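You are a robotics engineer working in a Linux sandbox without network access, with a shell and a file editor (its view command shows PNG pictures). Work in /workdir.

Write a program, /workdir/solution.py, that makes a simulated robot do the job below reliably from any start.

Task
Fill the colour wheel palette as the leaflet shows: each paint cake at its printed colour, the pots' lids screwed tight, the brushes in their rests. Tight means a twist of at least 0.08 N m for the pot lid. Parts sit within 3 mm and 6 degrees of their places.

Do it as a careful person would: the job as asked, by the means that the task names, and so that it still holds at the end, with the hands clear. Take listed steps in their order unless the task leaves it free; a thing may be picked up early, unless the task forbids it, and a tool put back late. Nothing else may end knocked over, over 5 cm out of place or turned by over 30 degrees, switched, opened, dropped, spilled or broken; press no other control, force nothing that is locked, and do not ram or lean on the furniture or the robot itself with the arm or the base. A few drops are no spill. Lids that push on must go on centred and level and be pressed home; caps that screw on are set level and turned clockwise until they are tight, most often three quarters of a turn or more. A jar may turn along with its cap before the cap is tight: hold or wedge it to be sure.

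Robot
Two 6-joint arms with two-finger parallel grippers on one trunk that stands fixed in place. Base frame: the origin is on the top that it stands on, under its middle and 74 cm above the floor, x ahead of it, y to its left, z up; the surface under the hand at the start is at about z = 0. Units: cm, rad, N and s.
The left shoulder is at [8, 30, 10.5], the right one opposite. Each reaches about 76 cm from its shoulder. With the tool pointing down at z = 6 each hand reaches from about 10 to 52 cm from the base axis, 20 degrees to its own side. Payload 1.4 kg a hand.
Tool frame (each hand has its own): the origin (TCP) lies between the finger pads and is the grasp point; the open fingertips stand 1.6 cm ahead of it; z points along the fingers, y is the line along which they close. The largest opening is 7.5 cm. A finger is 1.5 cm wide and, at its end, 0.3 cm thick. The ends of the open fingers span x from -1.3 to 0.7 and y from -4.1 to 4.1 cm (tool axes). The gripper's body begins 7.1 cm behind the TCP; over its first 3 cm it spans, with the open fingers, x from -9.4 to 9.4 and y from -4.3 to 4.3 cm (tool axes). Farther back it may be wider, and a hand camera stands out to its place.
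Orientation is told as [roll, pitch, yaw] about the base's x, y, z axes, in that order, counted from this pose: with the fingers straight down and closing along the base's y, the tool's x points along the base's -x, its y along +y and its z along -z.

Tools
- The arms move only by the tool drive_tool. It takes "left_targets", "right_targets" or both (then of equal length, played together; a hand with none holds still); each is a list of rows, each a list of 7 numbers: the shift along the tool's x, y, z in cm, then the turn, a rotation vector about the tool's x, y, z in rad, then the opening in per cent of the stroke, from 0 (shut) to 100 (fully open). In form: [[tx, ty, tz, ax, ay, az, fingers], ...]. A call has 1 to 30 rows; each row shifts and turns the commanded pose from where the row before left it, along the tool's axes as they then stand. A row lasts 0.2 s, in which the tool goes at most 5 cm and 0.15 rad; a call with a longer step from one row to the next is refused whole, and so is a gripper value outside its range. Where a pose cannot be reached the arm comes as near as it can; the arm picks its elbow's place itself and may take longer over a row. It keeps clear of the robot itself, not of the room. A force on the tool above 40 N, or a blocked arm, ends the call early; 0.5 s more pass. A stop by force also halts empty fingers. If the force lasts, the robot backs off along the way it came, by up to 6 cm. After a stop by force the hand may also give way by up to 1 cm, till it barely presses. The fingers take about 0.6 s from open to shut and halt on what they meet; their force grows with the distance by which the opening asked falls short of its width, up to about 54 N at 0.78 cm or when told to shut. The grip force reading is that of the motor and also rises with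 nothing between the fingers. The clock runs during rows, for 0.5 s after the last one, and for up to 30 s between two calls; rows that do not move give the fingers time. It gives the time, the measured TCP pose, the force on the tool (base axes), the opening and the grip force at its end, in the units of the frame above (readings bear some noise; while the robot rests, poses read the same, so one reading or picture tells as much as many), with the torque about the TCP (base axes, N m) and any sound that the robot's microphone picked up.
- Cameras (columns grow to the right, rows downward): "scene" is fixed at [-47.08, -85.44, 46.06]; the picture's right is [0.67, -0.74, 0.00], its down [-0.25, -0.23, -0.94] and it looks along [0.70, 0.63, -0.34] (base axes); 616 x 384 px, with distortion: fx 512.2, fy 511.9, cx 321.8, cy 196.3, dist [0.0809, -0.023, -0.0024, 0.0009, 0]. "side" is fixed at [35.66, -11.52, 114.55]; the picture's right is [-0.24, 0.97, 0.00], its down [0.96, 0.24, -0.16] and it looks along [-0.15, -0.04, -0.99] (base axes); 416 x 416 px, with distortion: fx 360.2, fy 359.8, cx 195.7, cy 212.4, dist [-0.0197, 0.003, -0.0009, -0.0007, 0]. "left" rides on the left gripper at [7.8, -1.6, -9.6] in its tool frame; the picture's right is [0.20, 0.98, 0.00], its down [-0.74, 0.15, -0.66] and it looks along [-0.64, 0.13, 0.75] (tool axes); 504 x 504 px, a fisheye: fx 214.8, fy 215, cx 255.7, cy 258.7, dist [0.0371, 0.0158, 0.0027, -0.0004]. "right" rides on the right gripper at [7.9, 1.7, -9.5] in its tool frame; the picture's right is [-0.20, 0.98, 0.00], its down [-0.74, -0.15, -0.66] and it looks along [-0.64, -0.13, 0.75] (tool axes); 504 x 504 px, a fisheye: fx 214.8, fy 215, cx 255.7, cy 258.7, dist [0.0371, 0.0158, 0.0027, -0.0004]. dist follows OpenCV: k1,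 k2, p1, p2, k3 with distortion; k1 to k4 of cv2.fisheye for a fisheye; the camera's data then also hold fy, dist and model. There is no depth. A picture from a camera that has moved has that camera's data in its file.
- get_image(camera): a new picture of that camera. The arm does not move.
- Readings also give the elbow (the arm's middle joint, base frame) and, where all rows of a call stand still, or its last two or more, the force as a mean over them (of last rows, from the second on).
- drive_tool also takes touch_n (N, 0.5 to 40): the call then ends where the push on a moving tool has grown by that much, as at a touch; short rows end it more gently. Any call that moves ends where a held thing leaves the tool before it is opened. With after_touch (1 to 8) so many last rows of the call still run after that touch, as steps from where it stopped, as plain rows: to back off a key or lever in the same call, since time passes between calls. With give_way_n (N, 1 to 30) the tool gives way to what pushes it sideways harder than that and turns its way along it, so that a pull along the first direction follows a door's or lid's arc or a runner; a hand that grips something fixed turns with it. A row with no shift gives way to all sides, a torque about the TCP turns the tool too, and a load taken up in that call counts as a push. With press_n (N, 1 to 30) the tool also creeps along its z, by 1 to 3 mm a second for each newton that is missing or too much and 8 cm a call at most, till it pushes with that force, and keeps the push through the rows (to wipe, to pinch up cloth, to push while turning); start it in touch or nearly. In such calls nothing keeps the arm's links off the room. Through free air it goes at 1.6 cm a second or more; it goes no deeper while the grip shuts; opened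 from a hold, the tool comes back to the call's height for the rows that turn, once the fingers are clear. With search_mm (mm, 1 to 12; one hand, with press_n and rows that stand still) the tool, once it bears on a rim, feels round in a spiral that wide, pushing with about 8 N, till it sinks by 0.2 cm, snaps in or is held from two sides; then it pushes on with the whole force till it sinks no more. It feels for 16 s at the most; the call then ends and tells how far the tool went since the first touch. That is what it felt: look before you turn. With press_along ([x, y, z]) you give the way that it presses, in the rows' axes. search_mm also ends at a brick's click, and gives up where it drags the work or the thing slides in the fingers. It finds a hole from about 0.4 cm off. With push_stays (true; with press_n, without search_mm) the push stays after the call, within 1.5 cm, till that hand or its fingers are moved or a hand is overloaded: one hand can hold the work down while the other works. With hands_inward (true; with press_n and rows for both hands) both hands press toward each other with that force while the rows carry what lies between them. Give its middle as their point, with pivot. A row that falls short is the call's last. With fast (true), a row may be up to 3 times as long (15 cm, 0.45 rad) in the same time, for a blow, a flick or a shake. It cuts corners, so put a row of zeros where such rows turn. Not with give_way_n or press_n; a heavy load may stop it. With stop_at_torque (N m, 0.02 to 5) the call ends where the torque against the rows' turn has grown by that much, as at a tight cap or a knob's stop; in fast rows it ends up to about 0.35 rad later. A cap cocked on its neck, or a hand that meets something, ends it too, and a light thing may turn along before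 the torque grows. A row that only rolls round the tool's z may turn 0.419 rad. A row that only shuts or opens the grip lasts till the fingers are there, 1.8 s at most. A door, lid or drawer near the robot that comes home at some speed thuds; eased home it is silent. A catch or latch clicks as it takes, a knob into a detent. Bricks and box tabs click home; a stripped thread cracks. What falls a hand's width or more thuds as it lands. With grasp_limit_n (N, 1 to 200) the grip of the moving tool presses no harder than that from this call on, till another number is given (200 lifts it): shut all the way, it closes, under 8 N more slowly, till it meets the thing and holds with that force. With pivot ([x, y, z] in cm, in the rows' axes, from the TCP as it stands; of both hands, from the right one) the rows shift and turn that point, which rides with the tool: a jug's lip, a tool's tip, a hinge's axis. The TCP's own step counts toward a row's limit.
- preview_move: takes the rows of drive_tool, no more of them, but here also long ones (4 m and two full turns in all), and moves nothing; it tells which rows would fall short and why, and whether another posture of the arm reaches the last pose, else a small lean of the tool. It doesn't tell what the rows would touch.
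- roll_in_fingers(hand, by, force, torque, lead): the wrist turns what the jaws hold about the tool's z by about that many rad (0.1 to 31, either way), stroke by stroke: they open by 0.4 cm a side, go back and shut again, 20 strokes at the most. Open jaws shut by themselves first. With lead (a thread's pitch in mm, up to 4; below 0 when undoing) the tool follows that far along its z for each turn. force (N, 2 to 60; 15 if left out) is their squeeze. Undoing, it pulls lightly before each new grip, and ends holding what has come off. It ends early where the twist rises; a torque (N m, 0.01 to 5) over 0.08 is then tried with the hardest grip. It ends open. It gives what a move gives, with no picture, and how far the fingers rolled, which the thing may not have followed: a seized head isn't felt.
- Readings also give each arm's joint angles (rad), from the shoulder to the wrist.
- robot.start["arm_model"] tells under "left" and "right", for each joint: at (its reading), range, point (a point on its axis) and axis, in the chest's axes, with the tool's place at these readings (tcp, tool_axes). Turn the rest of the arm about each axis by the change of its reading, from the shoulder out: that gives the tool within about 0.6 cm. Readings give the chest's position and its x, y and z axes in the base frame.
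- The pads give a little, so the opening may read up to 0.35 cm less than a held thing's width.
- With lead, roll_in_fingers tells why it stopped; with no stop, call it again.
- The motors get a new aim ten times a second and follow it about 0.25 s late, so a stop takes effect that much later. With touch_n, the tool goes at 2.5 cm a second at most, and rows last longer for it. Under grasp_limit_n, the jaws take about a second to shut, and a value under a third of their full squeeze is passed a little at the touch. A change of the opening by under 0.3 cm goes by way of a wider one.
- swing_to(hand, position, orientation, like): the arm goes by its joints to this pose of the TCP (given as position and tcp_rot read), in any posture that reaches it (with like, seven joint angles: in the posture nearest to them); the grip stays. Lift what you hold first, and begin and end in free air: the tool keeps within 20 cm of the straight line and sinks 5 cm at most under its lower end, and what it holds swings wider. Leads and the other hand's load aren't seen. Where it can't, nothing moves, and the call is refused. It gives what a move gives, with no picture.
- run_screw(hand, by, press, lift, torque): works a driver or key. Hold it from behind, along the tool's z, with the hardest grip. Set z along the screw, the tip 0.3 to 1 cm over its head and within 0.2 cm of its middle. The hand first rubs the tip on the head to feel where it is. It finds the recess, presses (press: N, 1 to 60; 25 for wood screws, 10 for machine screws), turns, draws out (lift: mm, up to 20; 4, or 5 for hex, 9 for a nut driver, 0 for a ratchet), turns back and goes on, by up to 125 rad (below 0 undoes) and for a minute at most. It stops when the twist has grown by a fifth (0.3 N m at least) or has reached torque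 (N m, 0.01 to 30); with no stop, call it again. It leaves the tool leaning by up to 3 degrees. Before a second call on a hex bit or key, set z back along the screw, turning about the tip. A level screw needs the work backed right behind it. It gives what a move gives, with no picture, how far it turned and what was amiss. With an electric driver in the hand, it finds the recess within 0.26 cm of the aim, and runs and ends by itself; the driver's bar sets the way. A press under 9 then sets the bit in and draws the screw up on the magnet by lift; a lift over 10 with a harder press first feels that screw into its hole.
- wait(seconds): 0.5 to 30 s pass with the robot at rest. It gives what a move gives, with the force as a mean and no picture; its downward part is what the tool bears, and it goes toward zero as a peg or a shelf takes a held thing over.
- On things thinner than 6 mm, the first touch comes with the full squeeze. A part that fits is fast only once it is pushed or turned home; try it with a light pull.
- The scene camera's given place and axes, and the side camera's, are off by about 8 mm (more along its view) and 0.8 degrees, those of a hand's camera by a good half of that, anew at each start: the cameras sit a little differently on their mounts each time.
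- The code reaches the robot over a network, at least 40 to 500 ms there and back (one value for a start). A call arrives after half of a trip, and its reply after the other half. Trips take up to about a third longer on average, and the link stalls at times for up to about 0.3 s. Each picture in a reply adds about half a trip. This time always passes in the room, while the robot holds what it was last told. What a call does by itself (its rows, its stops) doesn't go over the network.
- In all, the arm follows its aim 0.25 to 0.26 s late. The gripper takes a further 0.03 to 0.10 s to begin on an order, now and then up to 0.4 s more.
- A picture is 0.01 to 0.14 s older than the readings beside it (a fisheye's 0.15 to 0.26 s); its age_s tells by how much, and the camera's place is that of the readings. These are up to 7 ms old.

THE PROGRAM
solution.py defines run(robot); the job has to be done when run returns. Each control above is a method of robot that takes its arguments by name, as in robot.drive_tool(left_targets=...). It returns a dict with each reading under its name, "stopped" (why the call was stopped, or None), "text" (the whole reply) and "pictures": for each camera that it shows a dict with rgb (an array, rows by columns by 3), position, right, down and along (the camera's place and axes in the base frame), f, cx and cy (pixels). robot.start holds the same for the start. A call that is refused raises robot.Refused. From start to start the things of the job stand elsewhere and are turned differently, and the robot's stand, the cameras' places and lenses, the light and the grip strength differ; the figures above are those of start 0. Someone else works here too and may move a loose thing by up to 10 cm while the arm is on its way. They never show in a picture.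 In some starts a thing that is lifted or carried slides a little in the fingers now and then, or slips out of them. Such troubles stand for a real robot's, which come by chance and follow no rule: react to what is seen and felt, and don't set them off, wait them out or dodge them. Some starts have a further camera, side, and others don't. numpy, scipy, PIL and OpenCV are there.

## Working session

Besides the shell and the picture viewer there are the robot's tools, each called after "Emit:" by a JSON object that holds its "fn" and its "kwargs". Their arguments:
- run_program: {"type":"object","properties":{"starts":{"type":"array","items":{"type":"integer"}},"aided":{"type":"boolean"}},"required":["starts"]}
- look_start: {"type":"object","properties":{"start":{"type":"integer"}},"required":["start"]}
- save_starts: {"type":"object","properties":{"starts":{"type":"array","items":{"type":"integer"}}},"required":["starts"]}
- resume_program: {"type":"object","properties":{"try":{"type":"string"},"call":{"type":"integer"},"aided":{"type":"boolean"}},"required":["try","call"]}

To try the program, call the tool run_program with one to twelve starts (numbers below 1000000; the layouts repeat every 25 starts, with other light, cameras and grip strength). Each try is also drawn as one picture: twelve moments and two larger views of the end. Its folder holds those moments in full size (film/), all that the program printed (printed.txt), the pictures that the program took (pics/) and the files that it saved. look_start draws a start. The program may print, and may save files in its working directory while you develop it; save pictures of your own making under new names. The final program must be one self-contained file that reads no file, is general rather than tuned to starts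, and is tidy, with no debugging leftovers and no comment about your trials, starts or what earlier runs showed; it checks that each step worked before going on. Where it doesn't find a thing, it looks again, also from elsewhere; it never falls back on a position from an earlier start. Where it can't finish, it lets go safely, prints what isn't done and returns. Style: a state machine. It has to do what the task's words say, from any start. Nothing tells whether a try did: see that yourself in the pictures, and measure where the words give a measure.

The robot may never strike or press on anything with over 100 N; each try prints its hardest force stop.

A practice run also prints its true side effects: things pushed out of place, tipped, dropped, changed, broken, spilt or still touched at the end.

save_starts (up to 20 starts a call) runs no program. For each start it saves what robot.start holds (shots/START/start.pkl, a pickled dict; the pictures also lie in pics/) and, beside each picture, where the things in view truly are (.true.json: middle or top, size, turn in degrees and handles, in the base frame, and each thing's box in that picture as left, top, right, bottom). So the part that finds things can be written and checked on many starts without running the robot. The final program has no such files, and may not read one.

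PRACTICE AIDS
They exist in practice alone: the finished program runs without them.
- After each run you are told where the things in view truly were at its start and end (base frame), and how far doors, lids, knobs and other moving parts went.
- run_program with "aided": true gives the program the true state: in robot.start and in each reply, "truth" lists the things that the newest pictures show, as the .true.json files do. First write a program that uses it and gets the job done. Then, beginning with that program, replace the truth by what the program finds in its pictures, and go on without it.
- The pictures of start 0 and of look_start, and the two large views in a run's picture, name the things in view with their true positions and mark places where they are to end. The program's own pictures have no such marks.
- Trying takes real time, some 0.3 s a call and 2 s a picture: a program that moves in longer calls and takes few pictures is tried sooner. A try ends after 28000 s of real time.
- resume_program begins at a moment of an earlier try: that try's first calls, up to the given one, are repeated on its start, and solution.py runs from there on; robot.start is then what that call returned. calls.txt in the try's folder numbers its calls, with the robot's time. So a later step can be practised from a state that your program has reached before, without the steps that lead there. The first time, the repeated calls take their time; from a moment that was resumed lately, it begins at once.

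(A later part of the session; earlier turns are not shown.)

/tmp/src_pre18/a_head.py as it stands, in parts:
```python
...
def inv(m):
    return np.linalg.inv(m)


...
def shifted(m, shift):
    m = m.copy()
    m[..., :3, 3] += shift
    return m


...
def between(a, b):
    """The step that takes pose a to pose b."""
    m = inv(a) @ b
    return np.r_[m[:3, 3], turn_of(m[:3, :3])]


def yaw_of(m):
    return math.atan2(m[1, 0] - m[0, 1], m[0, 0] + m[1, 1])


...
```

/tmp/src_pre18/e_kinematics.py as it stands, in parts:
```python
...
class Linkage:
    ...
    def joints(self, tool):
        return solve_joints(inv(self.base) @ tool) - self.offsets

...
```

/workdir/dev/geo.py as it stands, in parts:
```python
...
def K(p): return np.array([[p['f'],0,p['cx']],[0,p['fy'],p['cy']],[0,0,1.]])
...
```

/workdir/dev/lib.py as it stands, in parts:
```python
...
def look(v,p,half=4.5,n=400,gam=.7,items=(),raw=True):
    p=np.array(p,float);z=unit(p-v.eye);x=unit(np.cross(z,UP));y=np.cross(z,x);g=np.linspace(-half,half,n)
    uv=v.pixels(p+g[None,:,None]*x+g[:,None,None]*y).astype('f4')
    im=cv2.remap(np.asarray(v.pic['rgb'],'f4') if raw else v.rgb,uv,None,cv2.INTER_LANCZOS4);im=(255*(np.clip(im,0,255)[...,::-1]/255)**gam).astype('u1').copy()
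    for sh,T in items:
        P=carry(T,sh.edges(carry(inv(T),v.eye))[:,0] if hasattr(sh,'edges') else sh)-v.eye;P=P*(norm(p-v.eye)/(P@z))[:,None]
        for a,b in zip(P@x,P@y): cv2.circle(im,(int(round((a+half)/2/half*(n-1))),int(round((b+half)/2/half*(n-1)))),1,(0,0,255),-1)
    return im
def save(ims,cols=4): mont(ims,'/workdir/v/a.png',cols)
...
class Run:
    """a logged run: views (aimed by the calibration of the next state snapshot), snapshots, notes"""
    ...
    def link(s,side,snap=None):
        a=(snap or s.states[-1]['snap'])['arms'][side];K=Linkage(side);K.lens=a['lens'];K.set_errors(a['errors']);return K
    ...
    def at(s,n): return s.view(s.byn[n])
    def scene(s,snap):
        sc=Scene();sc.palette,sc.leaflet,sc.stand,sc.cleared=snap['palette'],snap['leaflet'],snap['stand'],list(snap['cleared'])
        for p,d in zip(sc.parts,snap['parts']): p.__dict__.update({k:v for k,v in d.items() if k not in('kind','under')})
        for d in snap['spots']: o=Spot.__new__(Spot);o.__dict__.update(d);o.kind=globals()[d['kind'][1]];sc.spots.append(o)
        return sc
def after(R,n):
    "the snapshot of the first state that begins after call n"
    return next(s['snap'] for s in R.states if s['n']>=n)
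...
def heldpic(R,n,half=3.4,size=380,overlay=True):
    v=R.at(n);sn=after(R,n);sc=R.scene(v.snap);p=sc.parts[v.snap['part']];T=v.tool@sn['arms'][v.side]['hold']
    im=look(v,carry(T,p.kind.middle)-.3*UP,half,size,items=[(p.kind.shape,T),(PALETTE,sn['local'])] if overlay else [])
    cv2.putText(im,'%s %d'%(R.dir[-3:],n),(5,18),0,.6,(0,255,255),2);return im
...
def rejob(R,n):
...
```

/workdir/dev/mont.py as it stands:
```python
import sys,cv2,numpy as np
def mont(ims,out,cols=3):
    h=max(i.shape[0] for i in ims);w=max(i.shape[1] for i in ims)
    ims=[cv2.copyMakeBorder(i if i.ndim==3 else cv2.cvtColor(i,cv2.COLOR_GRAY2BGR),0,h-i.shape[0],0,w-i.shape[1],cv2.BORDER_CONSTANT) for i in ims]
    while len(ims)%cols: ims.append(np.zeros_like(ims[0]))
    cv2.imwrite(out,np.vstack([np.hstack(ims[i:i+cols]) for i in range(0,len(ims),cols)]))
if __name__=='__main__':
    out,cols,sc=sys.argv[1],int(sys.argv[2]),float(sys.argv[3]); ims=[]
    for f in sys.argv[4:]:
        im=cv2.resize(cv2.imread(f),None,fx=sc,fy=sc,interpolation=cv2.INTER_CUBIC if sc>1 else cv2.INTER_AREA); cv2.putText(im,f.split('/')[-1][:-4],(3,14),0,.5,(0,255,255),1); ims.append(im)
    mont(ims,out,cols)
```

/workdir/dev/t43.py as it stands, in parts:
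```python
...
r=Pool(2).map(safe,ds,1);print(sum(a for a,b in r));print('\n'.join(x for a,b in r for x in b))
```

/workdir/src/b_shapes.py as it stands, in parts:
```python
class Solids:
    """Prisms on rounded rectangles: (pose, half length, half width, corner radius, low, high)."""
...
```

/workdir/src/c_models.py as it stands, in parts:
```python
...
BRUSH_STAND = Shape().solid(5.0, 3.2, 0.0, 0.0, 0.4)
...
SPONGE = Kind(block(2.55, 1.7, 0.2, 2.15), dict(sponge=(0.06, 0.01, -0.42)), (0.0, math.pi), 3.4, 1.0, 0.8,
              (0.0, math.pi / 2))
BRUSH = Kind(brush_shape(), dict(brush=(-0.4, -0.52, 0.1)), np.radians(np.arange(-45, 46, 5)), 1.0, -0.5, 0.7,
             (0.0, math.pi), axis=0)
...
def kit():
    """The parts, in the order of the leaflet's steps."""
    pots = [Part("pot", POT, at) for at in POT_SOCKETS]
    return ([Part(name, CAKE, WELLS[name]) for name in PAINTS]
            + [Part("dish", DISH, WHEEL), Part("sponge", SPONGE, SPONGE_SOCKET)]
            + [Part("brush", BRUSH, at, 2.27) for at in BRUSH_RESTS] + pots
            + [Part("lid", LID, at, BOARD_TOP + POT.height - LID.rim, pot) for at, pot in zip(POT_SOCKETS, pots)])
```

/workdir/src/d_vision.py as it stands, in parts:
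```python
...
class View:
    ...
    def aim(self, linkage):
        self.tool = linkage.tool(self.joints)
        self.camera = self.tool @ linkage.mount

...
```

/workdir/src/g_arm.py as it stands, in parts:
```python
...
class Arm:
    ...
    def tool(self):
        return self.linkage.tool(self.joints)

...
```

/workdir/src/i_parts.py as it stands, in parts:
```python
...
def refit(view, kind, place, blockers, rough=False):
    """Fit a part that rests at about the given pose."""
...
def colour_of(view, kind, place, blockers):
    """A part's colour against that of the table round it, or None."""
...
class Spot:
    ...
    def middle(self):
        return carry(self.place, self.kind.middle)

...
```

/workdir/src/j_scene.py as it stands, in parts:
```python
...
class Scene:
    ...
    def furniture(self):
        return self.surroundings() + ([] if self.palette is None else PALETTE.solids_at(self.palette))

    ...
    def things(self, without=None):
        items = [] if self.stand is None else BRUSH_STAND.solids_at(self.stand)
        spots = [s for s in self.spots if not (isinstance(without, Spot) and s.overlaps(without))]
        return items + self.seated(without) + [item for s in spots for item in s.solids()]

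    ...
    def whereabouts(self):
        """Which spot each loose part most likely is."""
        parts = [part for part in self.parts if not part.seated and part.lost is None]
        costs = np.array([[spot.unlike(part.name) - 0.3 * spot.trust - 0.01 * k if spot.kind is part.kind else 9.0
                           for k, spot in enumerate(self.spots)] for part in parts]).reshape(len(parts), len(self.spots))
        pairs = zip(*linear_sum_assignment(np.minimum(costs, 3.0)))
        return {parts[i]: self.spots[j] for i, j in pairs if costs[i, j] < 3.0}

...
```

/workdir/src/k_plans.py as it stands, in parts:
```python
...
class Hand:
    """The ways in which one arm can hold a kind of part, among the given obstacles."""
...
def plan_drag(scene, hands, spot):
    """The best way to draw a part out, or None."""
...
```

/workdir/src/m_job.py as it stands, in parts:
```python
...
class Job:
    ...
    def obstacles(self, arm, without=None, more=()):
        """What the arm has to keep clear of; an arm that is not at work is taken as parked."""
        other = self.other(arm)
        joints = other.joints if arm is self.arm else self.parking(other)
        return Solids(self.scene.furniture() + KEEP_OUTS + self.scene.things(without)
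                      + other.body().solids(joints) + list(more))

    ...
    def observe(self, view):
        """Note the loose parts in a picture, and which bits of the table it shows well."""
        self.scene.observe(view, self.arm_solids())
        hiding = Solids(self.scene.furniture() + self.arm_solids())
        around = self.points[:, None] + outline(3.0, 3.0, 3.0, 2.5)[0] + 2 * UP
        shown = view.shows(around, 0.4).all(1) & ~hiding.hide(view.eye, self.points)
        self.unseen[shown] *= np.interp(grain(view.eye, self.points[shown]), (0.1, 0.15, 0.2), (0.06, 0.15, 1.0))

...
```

```bash
cd /workdir/dev && cat > t66.py <<'E'
from lib import *
R=Run('019_start170');ims=[]
for n in (567,645,670):
    v=R.at(n);ims.append((255*(np.clip(v.pic['rgb'][:,:,::-1],0,255)/255)**.7).astype('u1').copy())
for n in (567,645,670): ims.append(heldpic(R,n,4.5,504))
save(ims,3)
for s in R.states:
    if s['name']=='insert' and s['n']>560:
        sn=s['snap'];K=R.link('right',sn);h=sn['arms']['right']['hold'];S=sn['local']@kit()[sn['part']].seat
        print(s['n'],sn['part'],sn['misses'],[(inv(S)@K.tool(x['q'])@h)[:3,3].round(2) for x in R.notes if s['n']<=x['n']<=s['n']+2],sn['arms']['right']['joints'].round(2))
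sn=after(R,566);print([(d['kind'][1],d['place'][:3,3].round(1)) for d in sn['spots']],sn['leaflet'][:3,3],np.degrees(yaw_of(sn['leaflet'])),sn['palette'][:3,3],np.degrees(yaw_of(sn['palette'])))
for n in (566,571,576,646,647): r=R.calls[n][2];print(n,r['right_position'],r['right_wrist_force'],r['right_elbow'],r['text'][:0])
E
python t66.py
```

```text
645 16 0 [array([0.01, 0.08, 1.71]), array([0.05, 0.08, 1.67])] [ 1.15  0.19  1.81  0.9  -0.02 -0.42]
670 16 1 [array([-0.17,  0.09,  1.66]), array([-0.11,  0.09,  1.65])] [ 1.13  0.19  1.82  0.9  -0.05 -0.43]
699 16 2 [array([0.15, 0.07, 1.72]), array([0.16, 0.07, 1.69])] [ 1.16  0.21  1.79  0.91 -0.01 -0.42]
712 16 3 [array([-0.13,  0.13,  1.74]), array([-0.12,  0.12,  1.72])] [ 1.12  0.18  1.83  0.9  -0.08 -0.45]
745 16 4 [array([ 0.14, -0.03,  1.63]), array([ 0.17, -0.05,  1.58])] [ 1.14  0.21  1.79  0.91 -0.04 -0.43]
786 16 0 [array([0.13, 0.1 , 1.69]), array([0.19, 0.18, 1.71])] [ 0.93  0.33  1.7   1.09 -0.11  0.91]
815 16 1 [array([0.1 , 0.38, 1.62]), array([0.13, 0.43, 1.6 ])] [ 0.95  0.32  1.71  1.09 -0.1   0.93]
835 16 2 [array([0.02, 0.  , 1.66]), array([0.13, 0.11, 1.66])] [ 0.91  0.33  1.7   1.09 -0.13  0.91]
860 16 3 [array([0.12, 0.46, 1.62]), array([0.17, 0.49, 1.55])] [ 0.95  0.32  1.71  1.09 -0.1   0.93]
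889 16 4 [array([-0.02, -0.28,  1.76]), array([ 0.07, -0.14,  1.74])] [ 0.91  0.33  1.71  1.09 -0.13  0.91]
936 16 0 [array([-0.11, -0.03,  1.8 ]), array([-0.2 , -0.01,  1.8 ])] [ 1.2   0.52  1.42  1.28  0.09 -0.33]
999 16 1 [array([ 0.21, -0.43,  1.8 ]), array([ 0.23, -0.57,  1.76])] [ 1.4   0.11  1.98  0.94  0.25 -1.76]
1012 16 2 [array([ 0.08, -0.02,  1.67]), array([ 0.09, -0.19,  1.65])] [ 1.41  0.1   2.    0.92  0.26 -1.74]
1030 16 3 [array([-0.  , -0.47,  1.59]), array([ 0.02, -0.59,  1.62])] [ 1.37  0.08  2.01  0.9   0.23 -1.8 ]
1045 16 4 [array([0.25, 0.19, 1.6 ]), array([0.33, 0.04, 1.67])] [ 1.41  0.1   2.    0.92  0.25 -1.75]
1079 16 0 [array([-59.03,  -3.94,   1.44]), array([-59.08,  -3.96,   1.44])] [-1.   -0.21  1.94  1.41  0.01 -0.  ]
1091 16 1 [array([-59.  ,  -3.75,   1.38]), array([-59.06,  -3.78,   1.35])] [-1.   -0.21  1.94  1.41  0.01 -0.  ]
1112 16 2 [array([-59.18,  -4.07,   1.37]), array([-59.2 ,  -4.09,   1.36])] [-1.   -0.21  1.94  1.41  0.01 -0.  ]
1133 16 3 [array([-58.95,  -3.68,   1.64]), array([-58.99,  -3.7 ,   1.6 ])] [-1.   -0.21  1.94  1.41  0.01 -0.  ]
1144 16 4 [array([-59.31,  -3.84,   1.42]), array([-59.38,  -3.83,   1.4 ])] [-1.   -0.21  1.94  1.41  0.01 -0.  ]
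1179 16 0 [array([-57.71,  -4.46,   1.95]), array([-57.75,  -4.41,   1.96])] [-1.   -0.21  1.94  1.41  0.01 -0.  ]
1200 16 1 [array([-57.7 ,  -4.19,   1.68]), array([-57.74,  -4.22,   1.66])] [-1.   -0.21  1.94  1.41  0.01 -0.  ]
1216 16 2 [array([-57.57,  -4.82,   1.65]), array([-57.64,  -4.86,   1.65])] [-1.   -0.21  1.94  1.41  0.01 -0.  ]
1228 16 3 [array([-57.59,  -4.24,   1.71]), array([-57.62,  -4.26,   1.71])] [-1.   -0.21  1.94  1.41  0.01 -0.  ]
1241 16 4 [array([-57.64,  -4.85,   1.63]), array([-57.68,  -4.88,   1.61])] [-1.   -0.21  1.94  1.41  0.01 -0.  ]
1271 16 0 [array([-57.88,  -4.05,   2.15]), array([-57.91,  -4.03,   2.17])] [-1.   -0.21  1.94  1.41  0.01 -0.  ]
1292 16 1 [array([-57.55,  -4.18,   1.79]), array([-57.56,  -4.23,   1.82])] [-1.   -0.21  1.94  1.41  0.01 -0.  ]
1299 16 2 [array([-57.9 ,  -4.15,   2.31]), array([-57.92,  -4.16,   2.31])] [-1.   -0.21  1.94  1.41  0.01 -0.  ]
1316 16 3 [array([-57.35,  -4.35,   2.08]), array([-57.36,  -4.35,   2.09])] [-1.   -0.21  1.94  1.41  0.01 -0.  ]
1341 16 4 [array([-57.92,  -4.05,   1.89]), array([-57.89,  -4.02,   1.9 ])] [-1.   -0.21  1.94  1.41  0.01 -0.  ]
1366 16 0 [array([-58.12,  -3.02,   3.07]), array([-58.19,  -2.91,   3.07])] [-1.   -0.21  1.94  1.41  0.01 -0.  ]
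1385 16 1 [array([-57.92,  -2.82,   2.65]), array([-57.93,  -2.84,   2.65])] [-1.   -0.21  1.94  1.41  0.01 -0.  ]
1414 16 2 [array([-57.86,  -2.9 ,   2.6 ]), array([-57.86,  -2.91,   2.6 ])] [-1.   -0.21  1.94  1.41  0.01 -0.  ]
1429 16 3 [array([-57.94,  -2.84,   2.76]), array([-57.98,  -2.74,   2.75])] [-1.   -0.21  1.94  1.41  0.01 -0.  ]
1449 16 4 [array([-57.84,  -3.21,   2.56]), array([-57.83,  -3.16,   2.52])] [-1.   -0.21  1.94  1.41  0.01 -0.  ]
1484 16 0 [array([-58.97,  -3.87,   1.49]), array([-59.01,  -3.89,   1.55])] [-1.   -0.21  1.94  1.41  0.01 -0.  ]
1493 16 1 [array([-58.58,  -4.06,   1.55]), array([-58.59,  -4.1 ,   1.5 ])] [-1.   -0.21  1.94  1.41  0.01 -0.  ]
1510 16 2 [array([-58.91,  -4.08,   1.5 ]), array([-58.95,  -4.1 ,   1.52])] [-1.   -0.21  1.94  1.41  0.01 -0.  ]
1523 16 3 [array([-58.5 ,  -3.93,   1.37]), array([-58.6 ,  -3.98,   1.42])] [-1.   -0.21  1.94  1.41  0.01 -0.  ]
1531 16 4 [array([-59.14,  -4.11,   1.44]), array([-59.18,  -4.14,   1.48])] [-1.   -0.21  1.94  1.41  0.01 -0.  ]
1561 16 0 [array([-57.87,  -4.53,   1.55]), array([-57.86,  -4.57,   1.54])] [-1.   -0.21  1.94  1.41  0.01 -0.  ]
1572 16 1 [array([-57.62,  -4.66,   1.48]), array([-57.68,  -4.82,   1.51])] [-1.   -0.21  1.94  1.41  0.01 -0.  ]
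1584 16 2 [array([-57.82,  -4.47,   1.41]), array([-57.82,  -4.56,   1.39])] [-1.   -0.21  1.94  1.41  0.01 -0.  ]
1597 16 3 [array([-57.78,  -4.71,   1.56]), array([-57.81,  -4.74,   1.5 ])] [-1.   -0.21  1.94  1.41  0.01 -0.  ]
1610 16 4 [array([-57.82,  -4.43,   1.37]), array([-57.8 ,  -4.52,   1.36])] [-1.   -0.21  1.94  1.41  0.01 -0.  ]
1644 16 0 [array([0.31, 0.  , 1.69]), array([ 0.45, -0.  ,  1.65])] [ 1.08  0.    2.05  0.65 -0.16 -0.5 ]
1653 16 1 [array([-0.09, -0.04,  1.6 ]), array([-0.05, -0.09,  1.59])] [ 1.08 -0.02  2.08  0.63 -0.16 -0.5 ]
1666 16 2 [array([ 0.29, -0.07,  1.64]), array([ 0.4 , -0.08,  1.62])] [ 1.09 -0.    2.06  0.63 -0.15 -0.5 ]
1678 16 3 [array([-0.1,  0.1,  1.6]), array([-0.01,  0.04,  1.6 ])] [ 1.09 -0.03  2.09  0.62 -0.13 -0.49]
1684 16 4 [array([ 0.45, -0.06,  1.71]), array([ 0.64, -0.12,  1.67])] [ 1.09  0.01  2.05  0.64 -0.14 -0.47]
1716 16 0 [array([0.16, 0.1 , 1.85]), array([0.22, 0.11, 1.87])] [ 1.14  0.35  1.63  1.08 -0.04 -0.42]
1736 16 1 [array([-0.2 , -0.01,  1.75]), array([-0.1 ,  0.02,  1.74])] [ 1.17  0.31  1.69  1.03  0.02 -0.4 ]
1761 16 2 [array([ 0.17, -0.01,  1.71]), array([ 0.26, -0.04,  1.71])] [ 1.16  0.33  1.66  1.05  0.   -0.41]
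1778 16 3 [array([-0.18,  0.07,  1.75]), array([-0.19,  0.12,  1.72])] [ 1.17  0.31  1.69  1.03  0.02 -0.39]
1807 16 4 [array([0.21, 0.02, 1.74]), array([0.21, 0.03, 1.73])] [ 1.16  0.34  1.65  1.05 -0.   -0.4 ]
1845 16 0 [array([ 0.21, -0.08,  1.72]), array([ 0.23, -0.09,  1.64])] [1.17 0.14 1.88 0.93 0.35 1.2 ]
1862 16 1 [array([0.17, 0.03, 1.66]), array([ 0.26, -0.04,  1.7 ])] [1.18 0.1  1.92 0.88 0.35 1.18]
1875 16 2 [array([ 0.06, -0.32,  1.67]), array([ 0.13, -0.35,  1.65])] [1.17 0.11 1.92 0.88 0.35 1.17]
1942 16 3 [array([ 0.04, -0.15,  1.7 ]), array([ 0.18, -0.16,  1.72])] [ 1.07  0.03  2.01  0.69 -0.16 -0.46]
1959 16 4 [array([ 0.5 , -0.12,  1.59]), array([ 0.56, -0.12,  1.56])] [ 1.1   0.02  2.03  0.65 -0.13 -0.44]
[('POT', array([ 24.4, -37.2,   0. ])), ('LID', array([ 37.8, -38.4,   0. ])), ('LID', array([ 34.5, -46.5,   0. ])), ('CAKE', array([ 17. , -45.8,   0. ])), ('CAKE', array([22.1, 14.4,  0. ])), ('CAKE', array([29.1,  9.9,  0. ])), ('CAKE', array([35.2, 17.1,  0. ])), ('CAKE', array([15.5,  8.6,  0. ])), ('CAKE', array([24.3, 29.9,  0. ])), ('BRUSH', array([ 53.2, -40.4,   1.5]))] [47.111 -5.609  0.   ] -89.63630714040117 [ 29.504 -15.125   0.   ] 85.77096303268169
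566 [22.15, 0.22, 8.55] [3.4, 0.8, 11.0] [8.99, -24.39, 36.5] 
571 [21.5, 0.56, 8.47] [0.3, -3.0, 10.5] [8.92, -24.31, 36.48] 
576 [21.37, 0.69, 8.44] [-1.8, -2.5, 12.0] [9.01, -23.98, 36.52] 
646 [20.83, 0.18, 7.0] [-2.0, -3.1, 11.2] [8.99, -23.3, 36.38] 
647 [20.86, 0.25, 6.97] [-1.7, -3.1, 13.2] [9.11, -23.01, 36.32] 
```

View /workdir/v/a.png

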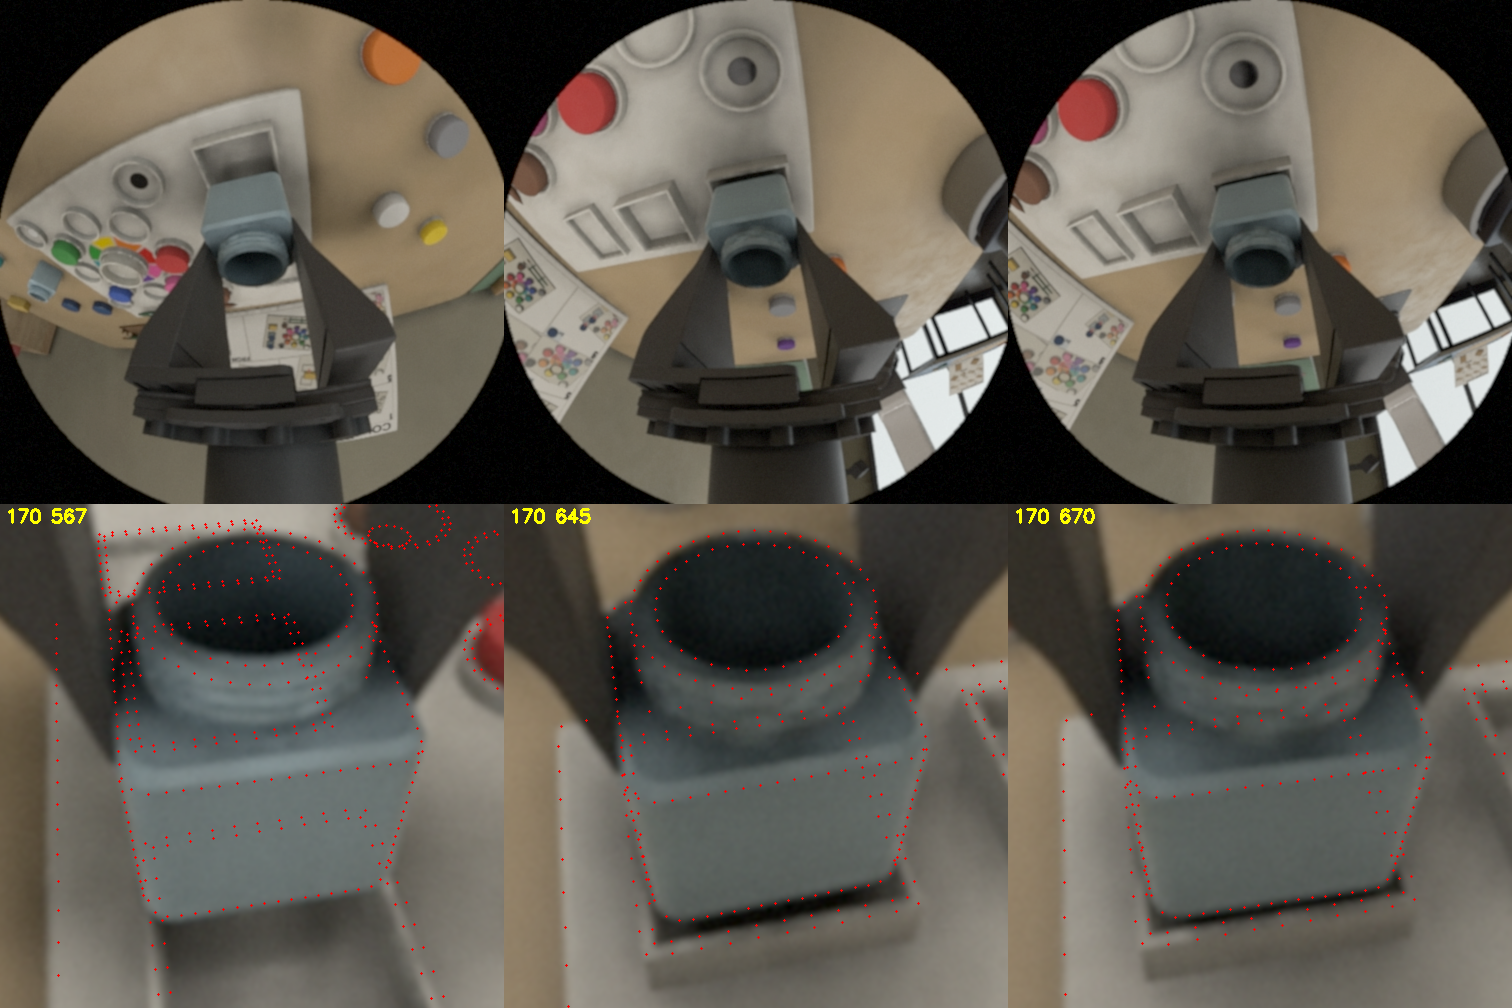

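```bash
cd /workdir/dev && grep -n "suspect\|found\|verdict\|!!\|seek" ../runs/019_start170/trace.txt | sed -n 1,60p | cut -c1-150; cat drops.py
```

```text
56:106 156    verdict pink 0.91 0.74 1 None
74:127 187    verdict red 0.63 0.56 1 None
92:147 215    verdict green 0.71 0.56 1 None
101:158 231    !! Setback('test drop') 
104:159 233 seek blue right
108:169 254    suspect 1.05>0.95 tilt 0 [19.327 10.231  0.808]
109:169 254    found blue [19.327 10.231  0.808] tilt 0  ('true', array([20. , 10.3,  0.9]), 0)
127:187 282    verdict blue 0.69 0.54 1 None
137:201 304 seek brown left
141:211 330    suspect 0.86>0.68 tilt 179 [37.05  10.906  0.967]
150:237 459    suspect 0.32>0.26 tilt 18 [ 36.396 -11.88    1.834]
151:237 459    found brown [37.05  10.906  0.967] tilt 179  ('true', array([37.7, 11.8,  0.9]), 180)
162:253 506 seek brown right
166:262 532    suspect 0.68>0.66 tilt 89 [ 11.307 -45.379   2.508]
174:283 629    suspect 0.51>0.04 tilt 88 [ 27.693 -74.131   1.694]
176:287 642    found brown [ 11.307 -45.379   2.508] tilt 89  ('true', array([ 13.4, -45.2,   1.8]), 91)
206:323 706    verdict brown 0.78 0.56 1 None
215:336 727    !! Setback('test drop') 
218:337 728 seek black left
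222:347 754    suspect 0.53>0.47 tilt 1 [24.539 -3.467  3.565]
226:356 785    suspect 0.90>0.54 tilt 24 [25.142 -3.61   2.834]
229:362 798    suspect 0.61>0.56 tilt 0 [ 18.82  -11.257   2.395]
233:371 828    suspect 0.55>0.40 tilt 0 [22.13  14.013  1.242]
236:377 849    suspect 0.37>0.17 tilt 159 [29.206 -3.573  4.261]
239:383 871    suspect 0.52>0.14 tilt 89 [20.113 -0.508  4.192]
244:395 918    suspect 0.85>0.31 tilt 1 [24.631 -3.498  3.516]
246:398 925    suspect 0.71>0.12 tilt 90 [19.109 -1.532  4.338]
248:402 941    verdict black 0.57 0.41 12 None
249:402 941    found black [ 18.82  -11.257   2.395] tilt 0 seated ('true', array([25.7, -2.9,  3.5]), 0)
258:414 980    !! Setback('test drop') 
261:415 982 seek dish left
265:425 1020    suspect 1.15>1.10 tilt 1 [44.678 17.961  0.74 ]
266:425 1020    found dish [44.678 17.961  0.74 ] tilt 1  ('true', array([45. , 19.1,  1. ]), 0)
296:462 1070    verdict dish 0.80 0.64 1 None
300:467 1080    !! Setback('it is no longer where it was seen') 
307:474 1090    !! Setback('it is no longer where it was seen') 
319:490 1113    !! Setback('test drop') 
322:491 1114 seek brush right
326:501 1135    suspect 0.89>0.63 tilt 1 [ 44.675 -31.859   1.858]
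331:513 1156    suspect 0.89>0.80 tilt 1 [ 44.356 -31.514   1.577]
332:513 1156    found brush [ 44.356 -31.514   1.577] tilt 1  []
362:555 1222    verdict brush 0.66 0.56 1 None
395:606 1299    !! Setback('it does not come to rest over its place') 
512:747 1443    !! Setback('it does not go into its place') 
623:891 1601    !! Setback('it does not go into its place') 
683:972 1693    !! Setback('it does not come to rest over its place') 
745:1047 1768    !! Setback('it does not go into its place') 
823:1146 1880    !! Setback('it does not go into its place') 
901:1243 1981    !! Setback('it does not go into its place') 
979:1343 2084    !! Setback('it does not go into its place') 
1066:1451 2197    !! Setback('it does not go into its place') 
1132:1533 2284    !! Setback('it does not go into its place') 
1195:1612 2371    !! Setback('it does not go into its place') 
1252:1686 2467    !! Setback('it does not go into its place') 
1348:1809 2597    !! Setback('it does not go into its place') 
1425:1910 2712    !! Setback('it does not come to rest over its place') 
1467:1961 2767    !! Setback('it does not go into its place') 


def _prepare(job):
    "dev only: do only some parts, or let parts fall on the way"
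    tr=[t for t in job.robot.start.get('truth',[]) if 'palette' in t['name']]
    here=lambda c: tr and norm(np.subtract(tr[0]['centre'][:2],c))<.3
    P=job.scene.parts
    for c,names in _ONLY:
        if here(c):
            for p in P:
                if p.name not in names: p.setbacks=99
            if 'pot' not in names:
                for p in P: p.under=None
            job.inspections=9;return
    if not any(map(here,_DROP)): return
    rng=np.random.default_rng(int(abs(tr[0]['centre'][0]*10+tr[0]['centre'][1]*70))+_SEED);carry0=job.carry;job.inspections=9
    cakes=np.sort(rng.permutation(12)[:6]);fall={P[k] for k in cakes[3:]}|{P[rng.choice([12,13])],P[rng.choice([14,16])],P[18]}
    for p in P:
        if p not in fall and P.index(p) not in [*cakes,16]: p.setbacks=99
    def dropping():
        arm,part=job.arm,job.part;kind=arm.kind
        if part not in fall or not arm.holds(): return carry0()
        fall.remove(part);tilted=kind is not BRUSH and rng.random()<(.3 if kind is CAKE else .55)
        def drop():
            arm.open_to(arm.width+1.5);arm.drive(arm.still(2));arm.fingers=0.0;arm.drive(arm.still(2));arm.aim,arm.adrift=arm.joints,True
            _T('   dropped',part.name,tilted,arm.tool[:3,3]);raise Setback('test drop')
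        if not tilted:
            def dr(rows,**kw):
                del arm.drive;n=min(len(rows)-1,int(rng.uniform(5,22)));arm.drive(rows[:n]);drop()
            arm.drive=dr
            try: return carry0()
            finally: arm.__dict__.pop('drive',None)
        T0=arm.tool
        for _ in range(200):
            q=arm.linkage.joints(shifted(T0,(rng.normal(0,2),rng.normal(0,2),rng.uniform(2,5)))@pose(rotation=about(1,rng.choice([-1,1])*rng.uniform(.7,1.5))))
            if arm.linkage.room(q)>.1 and arm.body().clearance(q,job.obstacles(arm))>1.0: job.go(q);break
        drop()
    job.carry=dropping
```

```bash
cd /workdir/dev && cat > t67.py <<'E'
from lib import *
# spurious reach failures
def one(d):
    R=Run(d.split('/')[-1]);out=[]
    for a,b in zip(R.states,R.states[1:]):
        if a['name']=='reach' and b['name']=='recover' and b['n'] in R.byn and not a['snap']['spot'].get('fallen'):
            v=R.at(b['n']);v.aim(R.link(v.side,a['snap']));sn=a['snap'];sc=R.scene(sn);spot=sc.spots[sn['spot_i']];k=spot.kind
            place=sn['move']['source'];t0=spot.trust
            fit=refit(v,k,place,Solids(sc.things(spot)[len(BRUSH_STAND.solids)*(k is BRUSH):]))
            sc.observe(v,[]);col=colour_of(v,k,place,Solids(sc.furniture()))
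            print(d[-12:],b['n'],sc.parts[sn['part']].name,'trust %.1f>%.1f'%(t0,spot.trust),'share %.2f count %d'%(fit.share,fit.count),between(place,fit.place)[:3].round(1),spot.middle.round(0),'coarse %.2f'%spot.coarse,None if col is None else col.round(2),flush=True)
            im=look(v,spot.middle,6,300,items=[(k.shape,place)]);cv2.putText(im,'%s %d'%(d[-3:],b['n']),(5,18),0,.6,(0,255,255),2);out.append(im)
    return out
from multiprocessing import Pool
save(sum(Pool(2).map(one,sorted(glob.glob('/workdir/runs/01[789]_start*')),1),[])[:30],6)
E
time python t67.py
```

```text
017_start116 426 brush trust 1.4>2.4 share 0.84 count 98 [0.1 0.1 0.1] [ 44. -57.   2.] coarse 0.08 [-0.46 -0.56  0.05]
017_start117 325 sponge trust 1.0>-0.3 share 0.93 count 69 [0.  0.3 0.6] [ 37. -72.   1.] coarse 0.10 [-0.25  0.02 -0.41]
017_start131 495 brush trust 1.0>1.0 share 0.41 count 36 [-4.5  0.6  0.9] [58. 41.  2.] coarse 0.15 [-0.33 -0.25  0.09]
018_start127 58 purple trust 1.0>1.0 share 0.00 count 0 [-1.2 -1.2 -0.6] [-11.   1.   1.] coarse 0.13 None
017_start131 923 lid trust 2.5>1.2 share 0.44 count 26 [ 0.8 -0.1  0.6] [ 24. -47.   1.] coarse 0.07 [-0.32  0.   -0.03]
019_start150 206 blue trust 1.0>-0.3 share 0.86 count 49 [-0.1 -0.1  0.5] [16.  2.  1.] coarse 0.05 [-0.37 -0.46  0.92]
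017_start131 966 lid trust 1.0>-0.3 share 0.50 count 36 [-0.1  0.1 -0.6] [ 48. -26.   1.] coarse 0.09 None
019_start150 276 dish trust 0.4>-0.9 share 0.68 count 95 [-0.2  0.3  0.3] [48.  4.  1.] coarse 0.14 [-0.08 -0.13  0.21]
017_start131 1009 lid trust 1.0>1.0 share 0.47 count 21 [ 1.1  1.1 -0. ] [ 23. -45.   1.] coarse 0.11 [-0.53 -0.15  0.2 ]
019_start152 80 pink trust 2.5>1.2 share 0.10 count 6 [ 1.  -0.7  0.7] [ 2. 17.  1.] coarse 0.13 [-0.1   0.   -0.01]
019_start155 137 purple trust 1.0>-0.3 share 0.87 count 44 [-0.2 -0.2  0. ] [28. 12.  1.] coarse 0.05 [-0.46  0.1   1.06]
019_start152 407 sponge trust 1.0>-0.3 share 0.85 count 77 [-0.   0.4  0.8] [ 81. -37.   1.] coarse 0.18 [ 0.15  0.01 -0.27]
019_start155 165 black trust 1.0>-0.3 share 0.91 count 67 [ 0.2  0.  -0.3] [43. 31.  1.] coarse 0.11 [-1.33 -0.12  0.26]
019_start159 465 white trust 1.2>-0.1 share 0.63 count 45 [-0.3  0.   0.5] [13. 15.  1.] coarse 0.05 [ 0.08 -0.1   0.16]
019_start155 605 lid trust 1.0>-0.3 share 0.20 count 14 [-0.2  0.7 -0.7] [24. 11.  1.] coarse 0.05 [-0.53 -0.02 -0.  ]
019_start159 472 white trust 1.0>-0.3 share 0.69 count 47 [-0.5  0.5  1.3] [14. 14.  1.] coarse 0.10 [ 0.11 -0.13  0.2 ]
019_start161 356 dish trust 1.0>-0.3 share 0.82 count 116 [-0.  -0.1  0.5] [ -1. -15.   1.] coarse 0.09 [ 0.23 -0.11  0.18]
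019_start159 479 white trust 1.0>-0.3 share 0.58 count 39 [ 1.2 -0.7 -0.6] [13. 15.  1.] coarse 0.09 [ 0.17 -0.11  0.19]
019_start161 404 dish trust 1.0>-0.3 share 0.61 count 85 [-0.6 -0.6  0.3] [ -2. -15.   1.] coarse 0.18 [-0.32 -0.1   0.1 ]
019_start159 489 white trust 1.0>-0.3 share 0.59 count 41 [0.5 0.1 0.4] [13. 15.  1.] coarse 0.10 [ 0.04 -0.11  0.19]
019_start162 371 brush trust 1.0>-0.3 share 0.94 count 102 [ 0.  -0.2  0.3] [ 38. -58.   2.] coarse 0.09 [-1.05 -0.72 -0.1 ]
019_start159 498 white trust 1.0>-0.3 share 0.55 count 39 [-0.   0.1  0.5] [13. 15.  1.] coarse 0.09 [ 0.09 -0.11  0.19]
019_start162 378 brush trust 1.0>-0.3 share 0.76 count 90 [ 0.  -0.3  0.1] [ 38. -58.   2.] coarse 0.10 [-1.07 -0.75 -0.1 ]
019_start159 505 white trust 1.0>-0.3 share 0.55 count 37 [-0.2  0.3  0.6] [13. 15.  1.] coarse 0.12 [-0.04 -0.13  0.16]
019_start166 74 pink trust 1.0>-0.3 share 0.95 count 69 [ 0.2 -0.1 -0.1] [32. 24.  1.] coarse 0.11 [-0.62  0.73  0.76]
019_start170 467 brush trust 1.0>-0.3 share 0.70 count 86 [-0.1 -0.2  0.2] [ 50. -41.   2.] coarse 0.10 [-1.01 -0.76 -0.08]
019_start166 388 sponge trust 1.0>-0.3 share 0.98 count 85 [-0.1  0.1  0.4] [ 25. -75.   1.] coarse 0.14 [-0.44  0.02 -0.42]
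019_start170 474 brush trust 1.0>-0.3 share 0.65 count 80 [ 0.  -0.2  0.2] [ 50. -41.   2.] coarse 0.10 [-0.97 -0.86 -0.05]multiprocessing.pool.RemoteTraceback: 
"""
Traceback (most recent call last):
  File "/workdir/dev/t67.py", line 4, in one
    R=Run(d.split('/')[-1]);out=[]
  File "/workdir/dev/lib.py", line 58, in __init__
    s.dir=glob.glob('/workdir/runs/'+name+'*')[0];s.L=L=pickle.load(open(s.dir+'/log.pkl','rb'))
                                                        ~~~~~~~~~~~^^^^^^^^^^^^^^^^^^^^^^^^^^^^^
EOFError: Ran out of input
"""

The above exception was the direct cause of the following exception:

Traceback (most recent call last):
  File "/workdir/dev/t67.py", line 15, in <module>
    save(sum(Pool(2).map(one,sorted(glob.glob('/workdir/runs/01[789]_start*')),1),[])[:30],6)
             ~~~~~~~~~~~^^^^^^^^^^^^^^^^^^^^^^^^^^^^^^^^^^^^^^^^^^^^^^^^^^^^^^^^^
EOFError: Ran out of input

real	0m16.222s
user	0m30.295s
sys	0m0.392s
```

View /workdir/v/a.png

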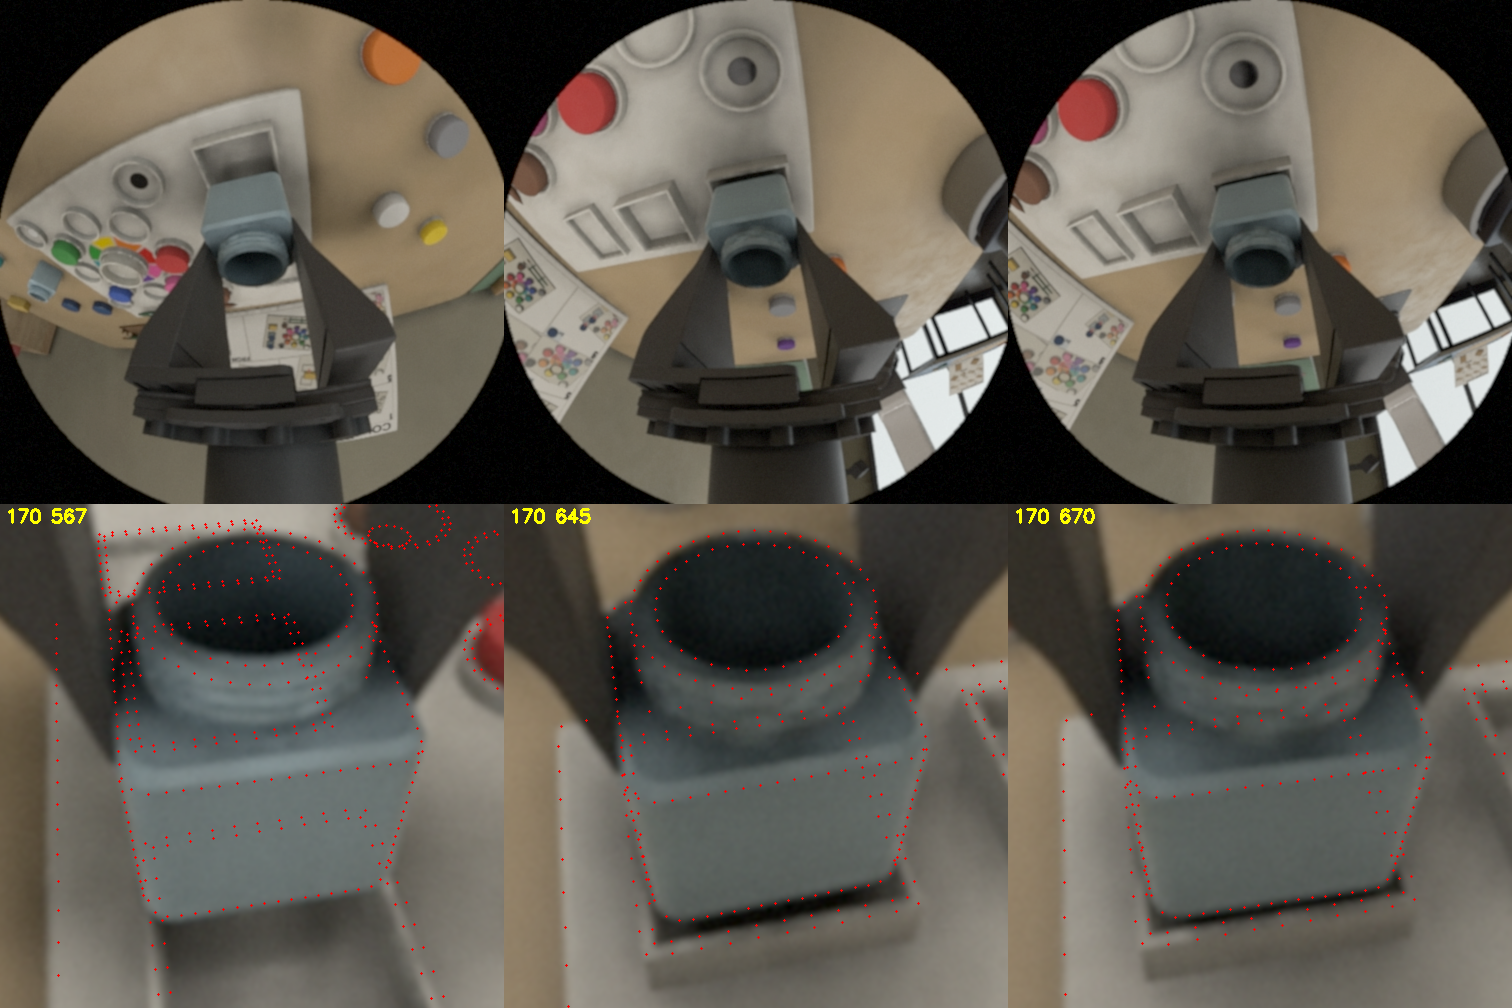

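```bash
cd /workdir/dev && cat > t68.py <<'E'
from lib import *
R=Run('019_start152')
for n in(404,408):
    job=rejob(R,n);sc=job.scene;part=sc.parts[13];spot=sc.whereabouts()[part];print(n,spot.middle,np.degrees(yaw_of(spot.place)),spot.coarse,[(s.middle.round(0)[:2]) for s in sc.spots])
P=spot.place
for d in(-1,0,1,2,3):
    spot.place=shifted(P,(d,0,0));hands=[Hand(a,SPONGE,job.obstacles(a,spot)) for a in job.arms.values()];t=time.time()
    g=plan_drag(sc,hands,spot);print(d,g and (round(g.cost,1),g.shift,g.tool[:3,:3].round(2).tolist(),g.arm.linkage.joints(g.tool)),round(time.time()-t,1))
v=R.at(407);spot.place=P
save([(255*(np.clip(v.pic['rgb'][:,:,::-1],0,255)/255)**.7).astype('u1').copy(),look(v,spot.middle,6,504,items=[(SPONGE.shape,P)])],2)
print(R.calls[406][2]['right_position'],R.calls[406][2]['right_joint angles'])
E
python t68.py; sed -n 1,72p ../src/f_paths.py; sed -n 1,82p ../src/e_kinematics.py
```

```text
404 [ 80.51  -37.224   1.075] 65.75329258550157 0.1770766213450114 [array([ 52., -36.]), array([ 55., -28.]), array([ 60., -40.]), array([ 81., -37.]), array([ 69., -28.]), array([ 67., -31.]), array([ 54., -47.])]
408 [ 82.83  -37.257   1.075] 156.34255897949396 0.11610185355416719 [array([ 52., -36.]), array([ 55., -28.]), array([ 60., -40.]), array([ 69., -28.]), array([ 67., -31.]), array([ 54., -47.]), array([ 83., -37.])]
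-1 None 2.0
0 None 2.1
1 None 1.9
2 None 2.0
3 None 2.1
[78.02, -38.89, 4.82] [-0.187, 1.206, 0.0, 0.728, 0.063, 1.517, 1.016]


# ------------------------------------------------------------------ keeping clear

class Setback(Exception):
    """A step did not go as it should."""


FIXTURES = [(np.eye(4), 6.1, 6.1, 6.1, 0.0, 4.5), (np.eye(4), 5.0, 5.0, 5.0, 0.0, 9.5),
            (pose(8.0 * UP, about(1, -0.3)), 3.0, 3.0, 3.0, 0.0, 70.0)]
FIXTURES += [item for y in (-30.0, 30.0) for item in ((flat(6.0, y), 3.7, 10.0, 0.0, 0.0, 0.3),
                                                      (flat(6.0, y), 4.6, 4.6, 4.6, 0.0, 13.0))]
KEEP_OUTS = [(flat(6.0, y), 4.4, 11.0, 0.5, 0.0, 6.7) for y in (-30.0, 30.0)]
LOW_THINGS = (np.eye(4), 200.0, 200.0, 0.0, 0.0, 4.0)


def finger_balls(opening):
    balls = []
    for z in (1.47, 1.1, 0.6, 0.0, -0.8, -1.7, -2.8, -4.0, -5.4):
        radius, back = np.interp(z, *FINGER_THICK) / 2, np.interp(z, *FINGER_BACK)
        count = math.ceil((FINGER_FRONT - back) / max(0.55, 3.2 * radius)) + 1
        balls += [(x, side * (opening / 2 + radius), z, radius) for side in (1, -1)
                  for x in np.linspace(back + radius, FINGER_FRONT - radius, count)]
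    return np.array(balls)


class Body:
    """An arm as balls (x, y, z, radius) that ride on its links, with what it holds."""

    UPPER = np.array([(0, 0, z, radius) for z, radius in ((13, 4.3), (17.5, 4.5), (22, 5.2), (26.4, 5.8))])
    FORE = np.array([(0.245 * z - 6.2, 0, z, 5.0) for z in (1.5, 6, 11, 16, 21, 25.2)])
    WRIST = np.array([(-5.0, 0, 7.3, 4.0), (-7.5, 0, 7.3, 4.0), (0, 0, 4.0, 4.0)])
    RAIL = [(x, y, -7.4, 2.3) for x in (-7.6, -4.4, -1.0) for y in (-2.6, 0.0, 2.6)]
    BARREL = [(-4.4, 0, z, 3.7) for z in (-10.5, -13.5, -16.7)]

    def __init__(self, linkage, opening, load=None):
        self.linkage = linkage
        aside = linkage.lens[1, 3]
        camera = [(8.4, aside * 1.05, -10.3, 1.9), (5.0, aside * 0.8, -11.0, 1.3), (1.8, aside * 0.5, -11.4, 1.5)]
        held = np.zeros((0, 4)) if load is None else np.c_[load, np.zeros(len(load))]
        self.groups = (self.UPPER, self.FORE, self.WRIST,
                       np.concatenate([self.RAIL, self.BARREL, camera, finger_balls(opening), held]))
        self.radii = np.concatenate([group[:, 3] for group in self.groups])

    def centres(self, joints):
        frames = self.linkage.frames(joints)
        return np.concatenate([carry(f, group[:, :3]) for f, group in zip(frames, self.groups)], -2)

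    def solids(self, joints):
        """The arm as a few upright cans, for the other arm to keep clear of."""
        big = self.radii > 1.0
        return [(pose(centre), radius, radius, radius, -radius, radius)
                for centre, radius in zip(self.centres(joints)[big], self.radii[big])]

    def gaps(self, joints, solids):
        """Each ball's gap to the solids, the table and the arm's own upper link."""
        centres = self.centres(joints)
        gaps = np.minimum(solids.gap(centres, 10.0), centres[..., 2])
        hand = len(self.UPPER) + len(self.FORE) + len(self.WRIST)
        local = carry(inv(self.linkage.frames(joints)[0]), centres[..., hand:, :])
        from_shoulder = norm(local) - 5.8
        local[..., 2] -= np.clip(local[..., 2], 0.0, UPPER_ARM)
        gaps[..., hand:] = np.minimum(gaps[..., hand:], np.minimum(norm(local) - 4.4, from_shoulder))
        return gaps - self.radii

    def clearance(self, joints, solids):
        return self.gaps(joints, solids).min(-1)


JOINT_MARGIN = 0.05




# ------------------------------------------------------------------ the arms' geometry

SIDES = {"right": 1, "left": -1}
SHOULDER, UPPER_ARM, FOREARM, FOREARM_BEND = (2.066, 0.0, 10.435), 26.422, 25.158, -0.2408
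WRIST, HAND = 7.347, (4.404, 0.0, 16.66)
JOINT_WEIGHTS = np.array([35.0, 35.0, 30.0, 18.0, 14.0, 7.0])


def link_frames(joints):
    """Frames of the upper arm, forearm, wrist and tool, seen from the arm's foot."""
    q = np.moveaxis(np.asarray(joints, float), -1, 0)
    upper = pose(rotation=about(2, q[0])) @ pose(SHOULDER, about(1, q[1]))
    fore = upper @ pose(UPPER_ARM * UP, about(1, q[2] + FOREARM_BEND))
    wrist = fore @ pose(FOREARM * UP, about(1, q[3] - FOREARM_BEND))
    return upper, fore, wrist, wrist @ pose(WRIST * UP, about(0, q[4]) @ about(2, q[5])) @ pose(HAND)


def solve_joints(tool):
    """Joint angles, elbow up, for tool poses seen from the arm's foot; nan where out of reach."""
    knuckle = tool[..., :3, 3] - tool[..., :3, :3] @ np.array(HAND)
    swing = np.arctan2(knuckle[..., 1], knuckle[..., 0])
    m = about(2, -swing) @ tool[..., :3, :3]
    lean = np.arctan2(m[..., 0, 2], m[..., 2, 2]) % (2 * math.pi)
    out = norm(knuckle[..., :2]) - SHOULDER[0] - WRIST * np.sin(lean)
    up = knuckle[..., 2] - SHOULDER[2] - WRIST * np.cos(lean)
    cosine = (out ** 2 + up ** 2 - UPPER_ARM ** 2 - FOREARM ** 2) / (2 * UPPER_ARM * FOREARM)
    bend = np.arccos(np.where(abs(cosine) <= 1, cosine, np.nan))
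    lift = np.arctan2(out, up) - np.arctan2(FOREARM * np.sin(bend), UPPER_ARM + FOREARM * np.cos(bend))
    elbow = bend - FOREARM_BEND
    return np.stack([swing, lift, elbow, lean - lift - elbow, -np.arcsin(np.clip(m[..., 1, 2], -1, 1)),
                     np.arctan2(m[..., 1, 0], m[..., 1, 1])], -1)


class Linkage:
    """An arm as it truly stands: its readings are off by what the pictures show."""

    DOUBT = np.r_[[0.025] * 6, [0.3] * 3, [0.012] * 3, [0.008] * 3]

    def __init__(self, side):
        sign = SIDES[side]
        self.foot = flat(6.0, -30.0 * sign)
        self.low = np.array([-2.58 if sign > 0 else -3.01, -1.53, 0.04, -1.53, -1.53, -2.05])
        self.high = np.array([3.01 if sign > 0 else 2.58, 2.05, 3.05, 1.53, 1.53, 2.05])
        self.lens = pose((7.8, 1.64 * sign, -9.65),
                         turn((-0.515, -0.633, 1.69) if sign > 0 else (-0.599, -0.488, 1.304)))
        self.barred, self.shunned = [], []
        self.set_errors(np.zeros(len(self.DOUBT)))

    def set_errors(self, errors):
        """Offsets of the joints, of the foot, and of the camera's bearing."""
        self.errors, self.offsets = errors, errors[:6]
        self.base = nudged(self.foot, errors[6:12])
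        self.mount = pose(rotation=turn(errors[12:])) @ self.lens

    def frames(self, joints):
        return [self.base @ frame for frame in link_frames(joints + self.offsets)]

    def tool(self, joints):
        return self.frames(joints)[-1]

    def joints(self, tool):
        return solve_joints(inv(self.base) @ tool) - self.offsets

    def room(self, joints):
        """How far the joints are from a stop, the arm's own axis or a barred posture; below zero if out of reach."""
        leans = np.cumsum(joints[..., 1:4], -1) + (0.0, FOREARM_BEND, 0.0)
        outward = np.sin(leans) @ (UPPER_ARM, FOREARM, WRIST) + SHOULDER[0]
        stops = np.minimum(joints - self.low, self.high - joints).min(-1)
        for posture in self.barred:
            stops = np.minimum(stops, (norm((joints - posture) * JOINT_WEIGHTS) - 2.5) / 20.0)
        return np.nan_to_num(np.minimum(stops, (outward - 4.0) / 20.0), nan=-1.0)

    def dislike(self, joints):
        """How near the joints are to postures in which something went wrong."""
        return sum((np.exp(-(norm((joints - posture) * JOINT_WEIGHTS) / 6.0) ** 2) for posture in self.shunned),
                   np.zeros(joints.shape[:-1]))


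class Sighting:
    """Some points of the palette, and where the camera saw them at some joint readings."""
```

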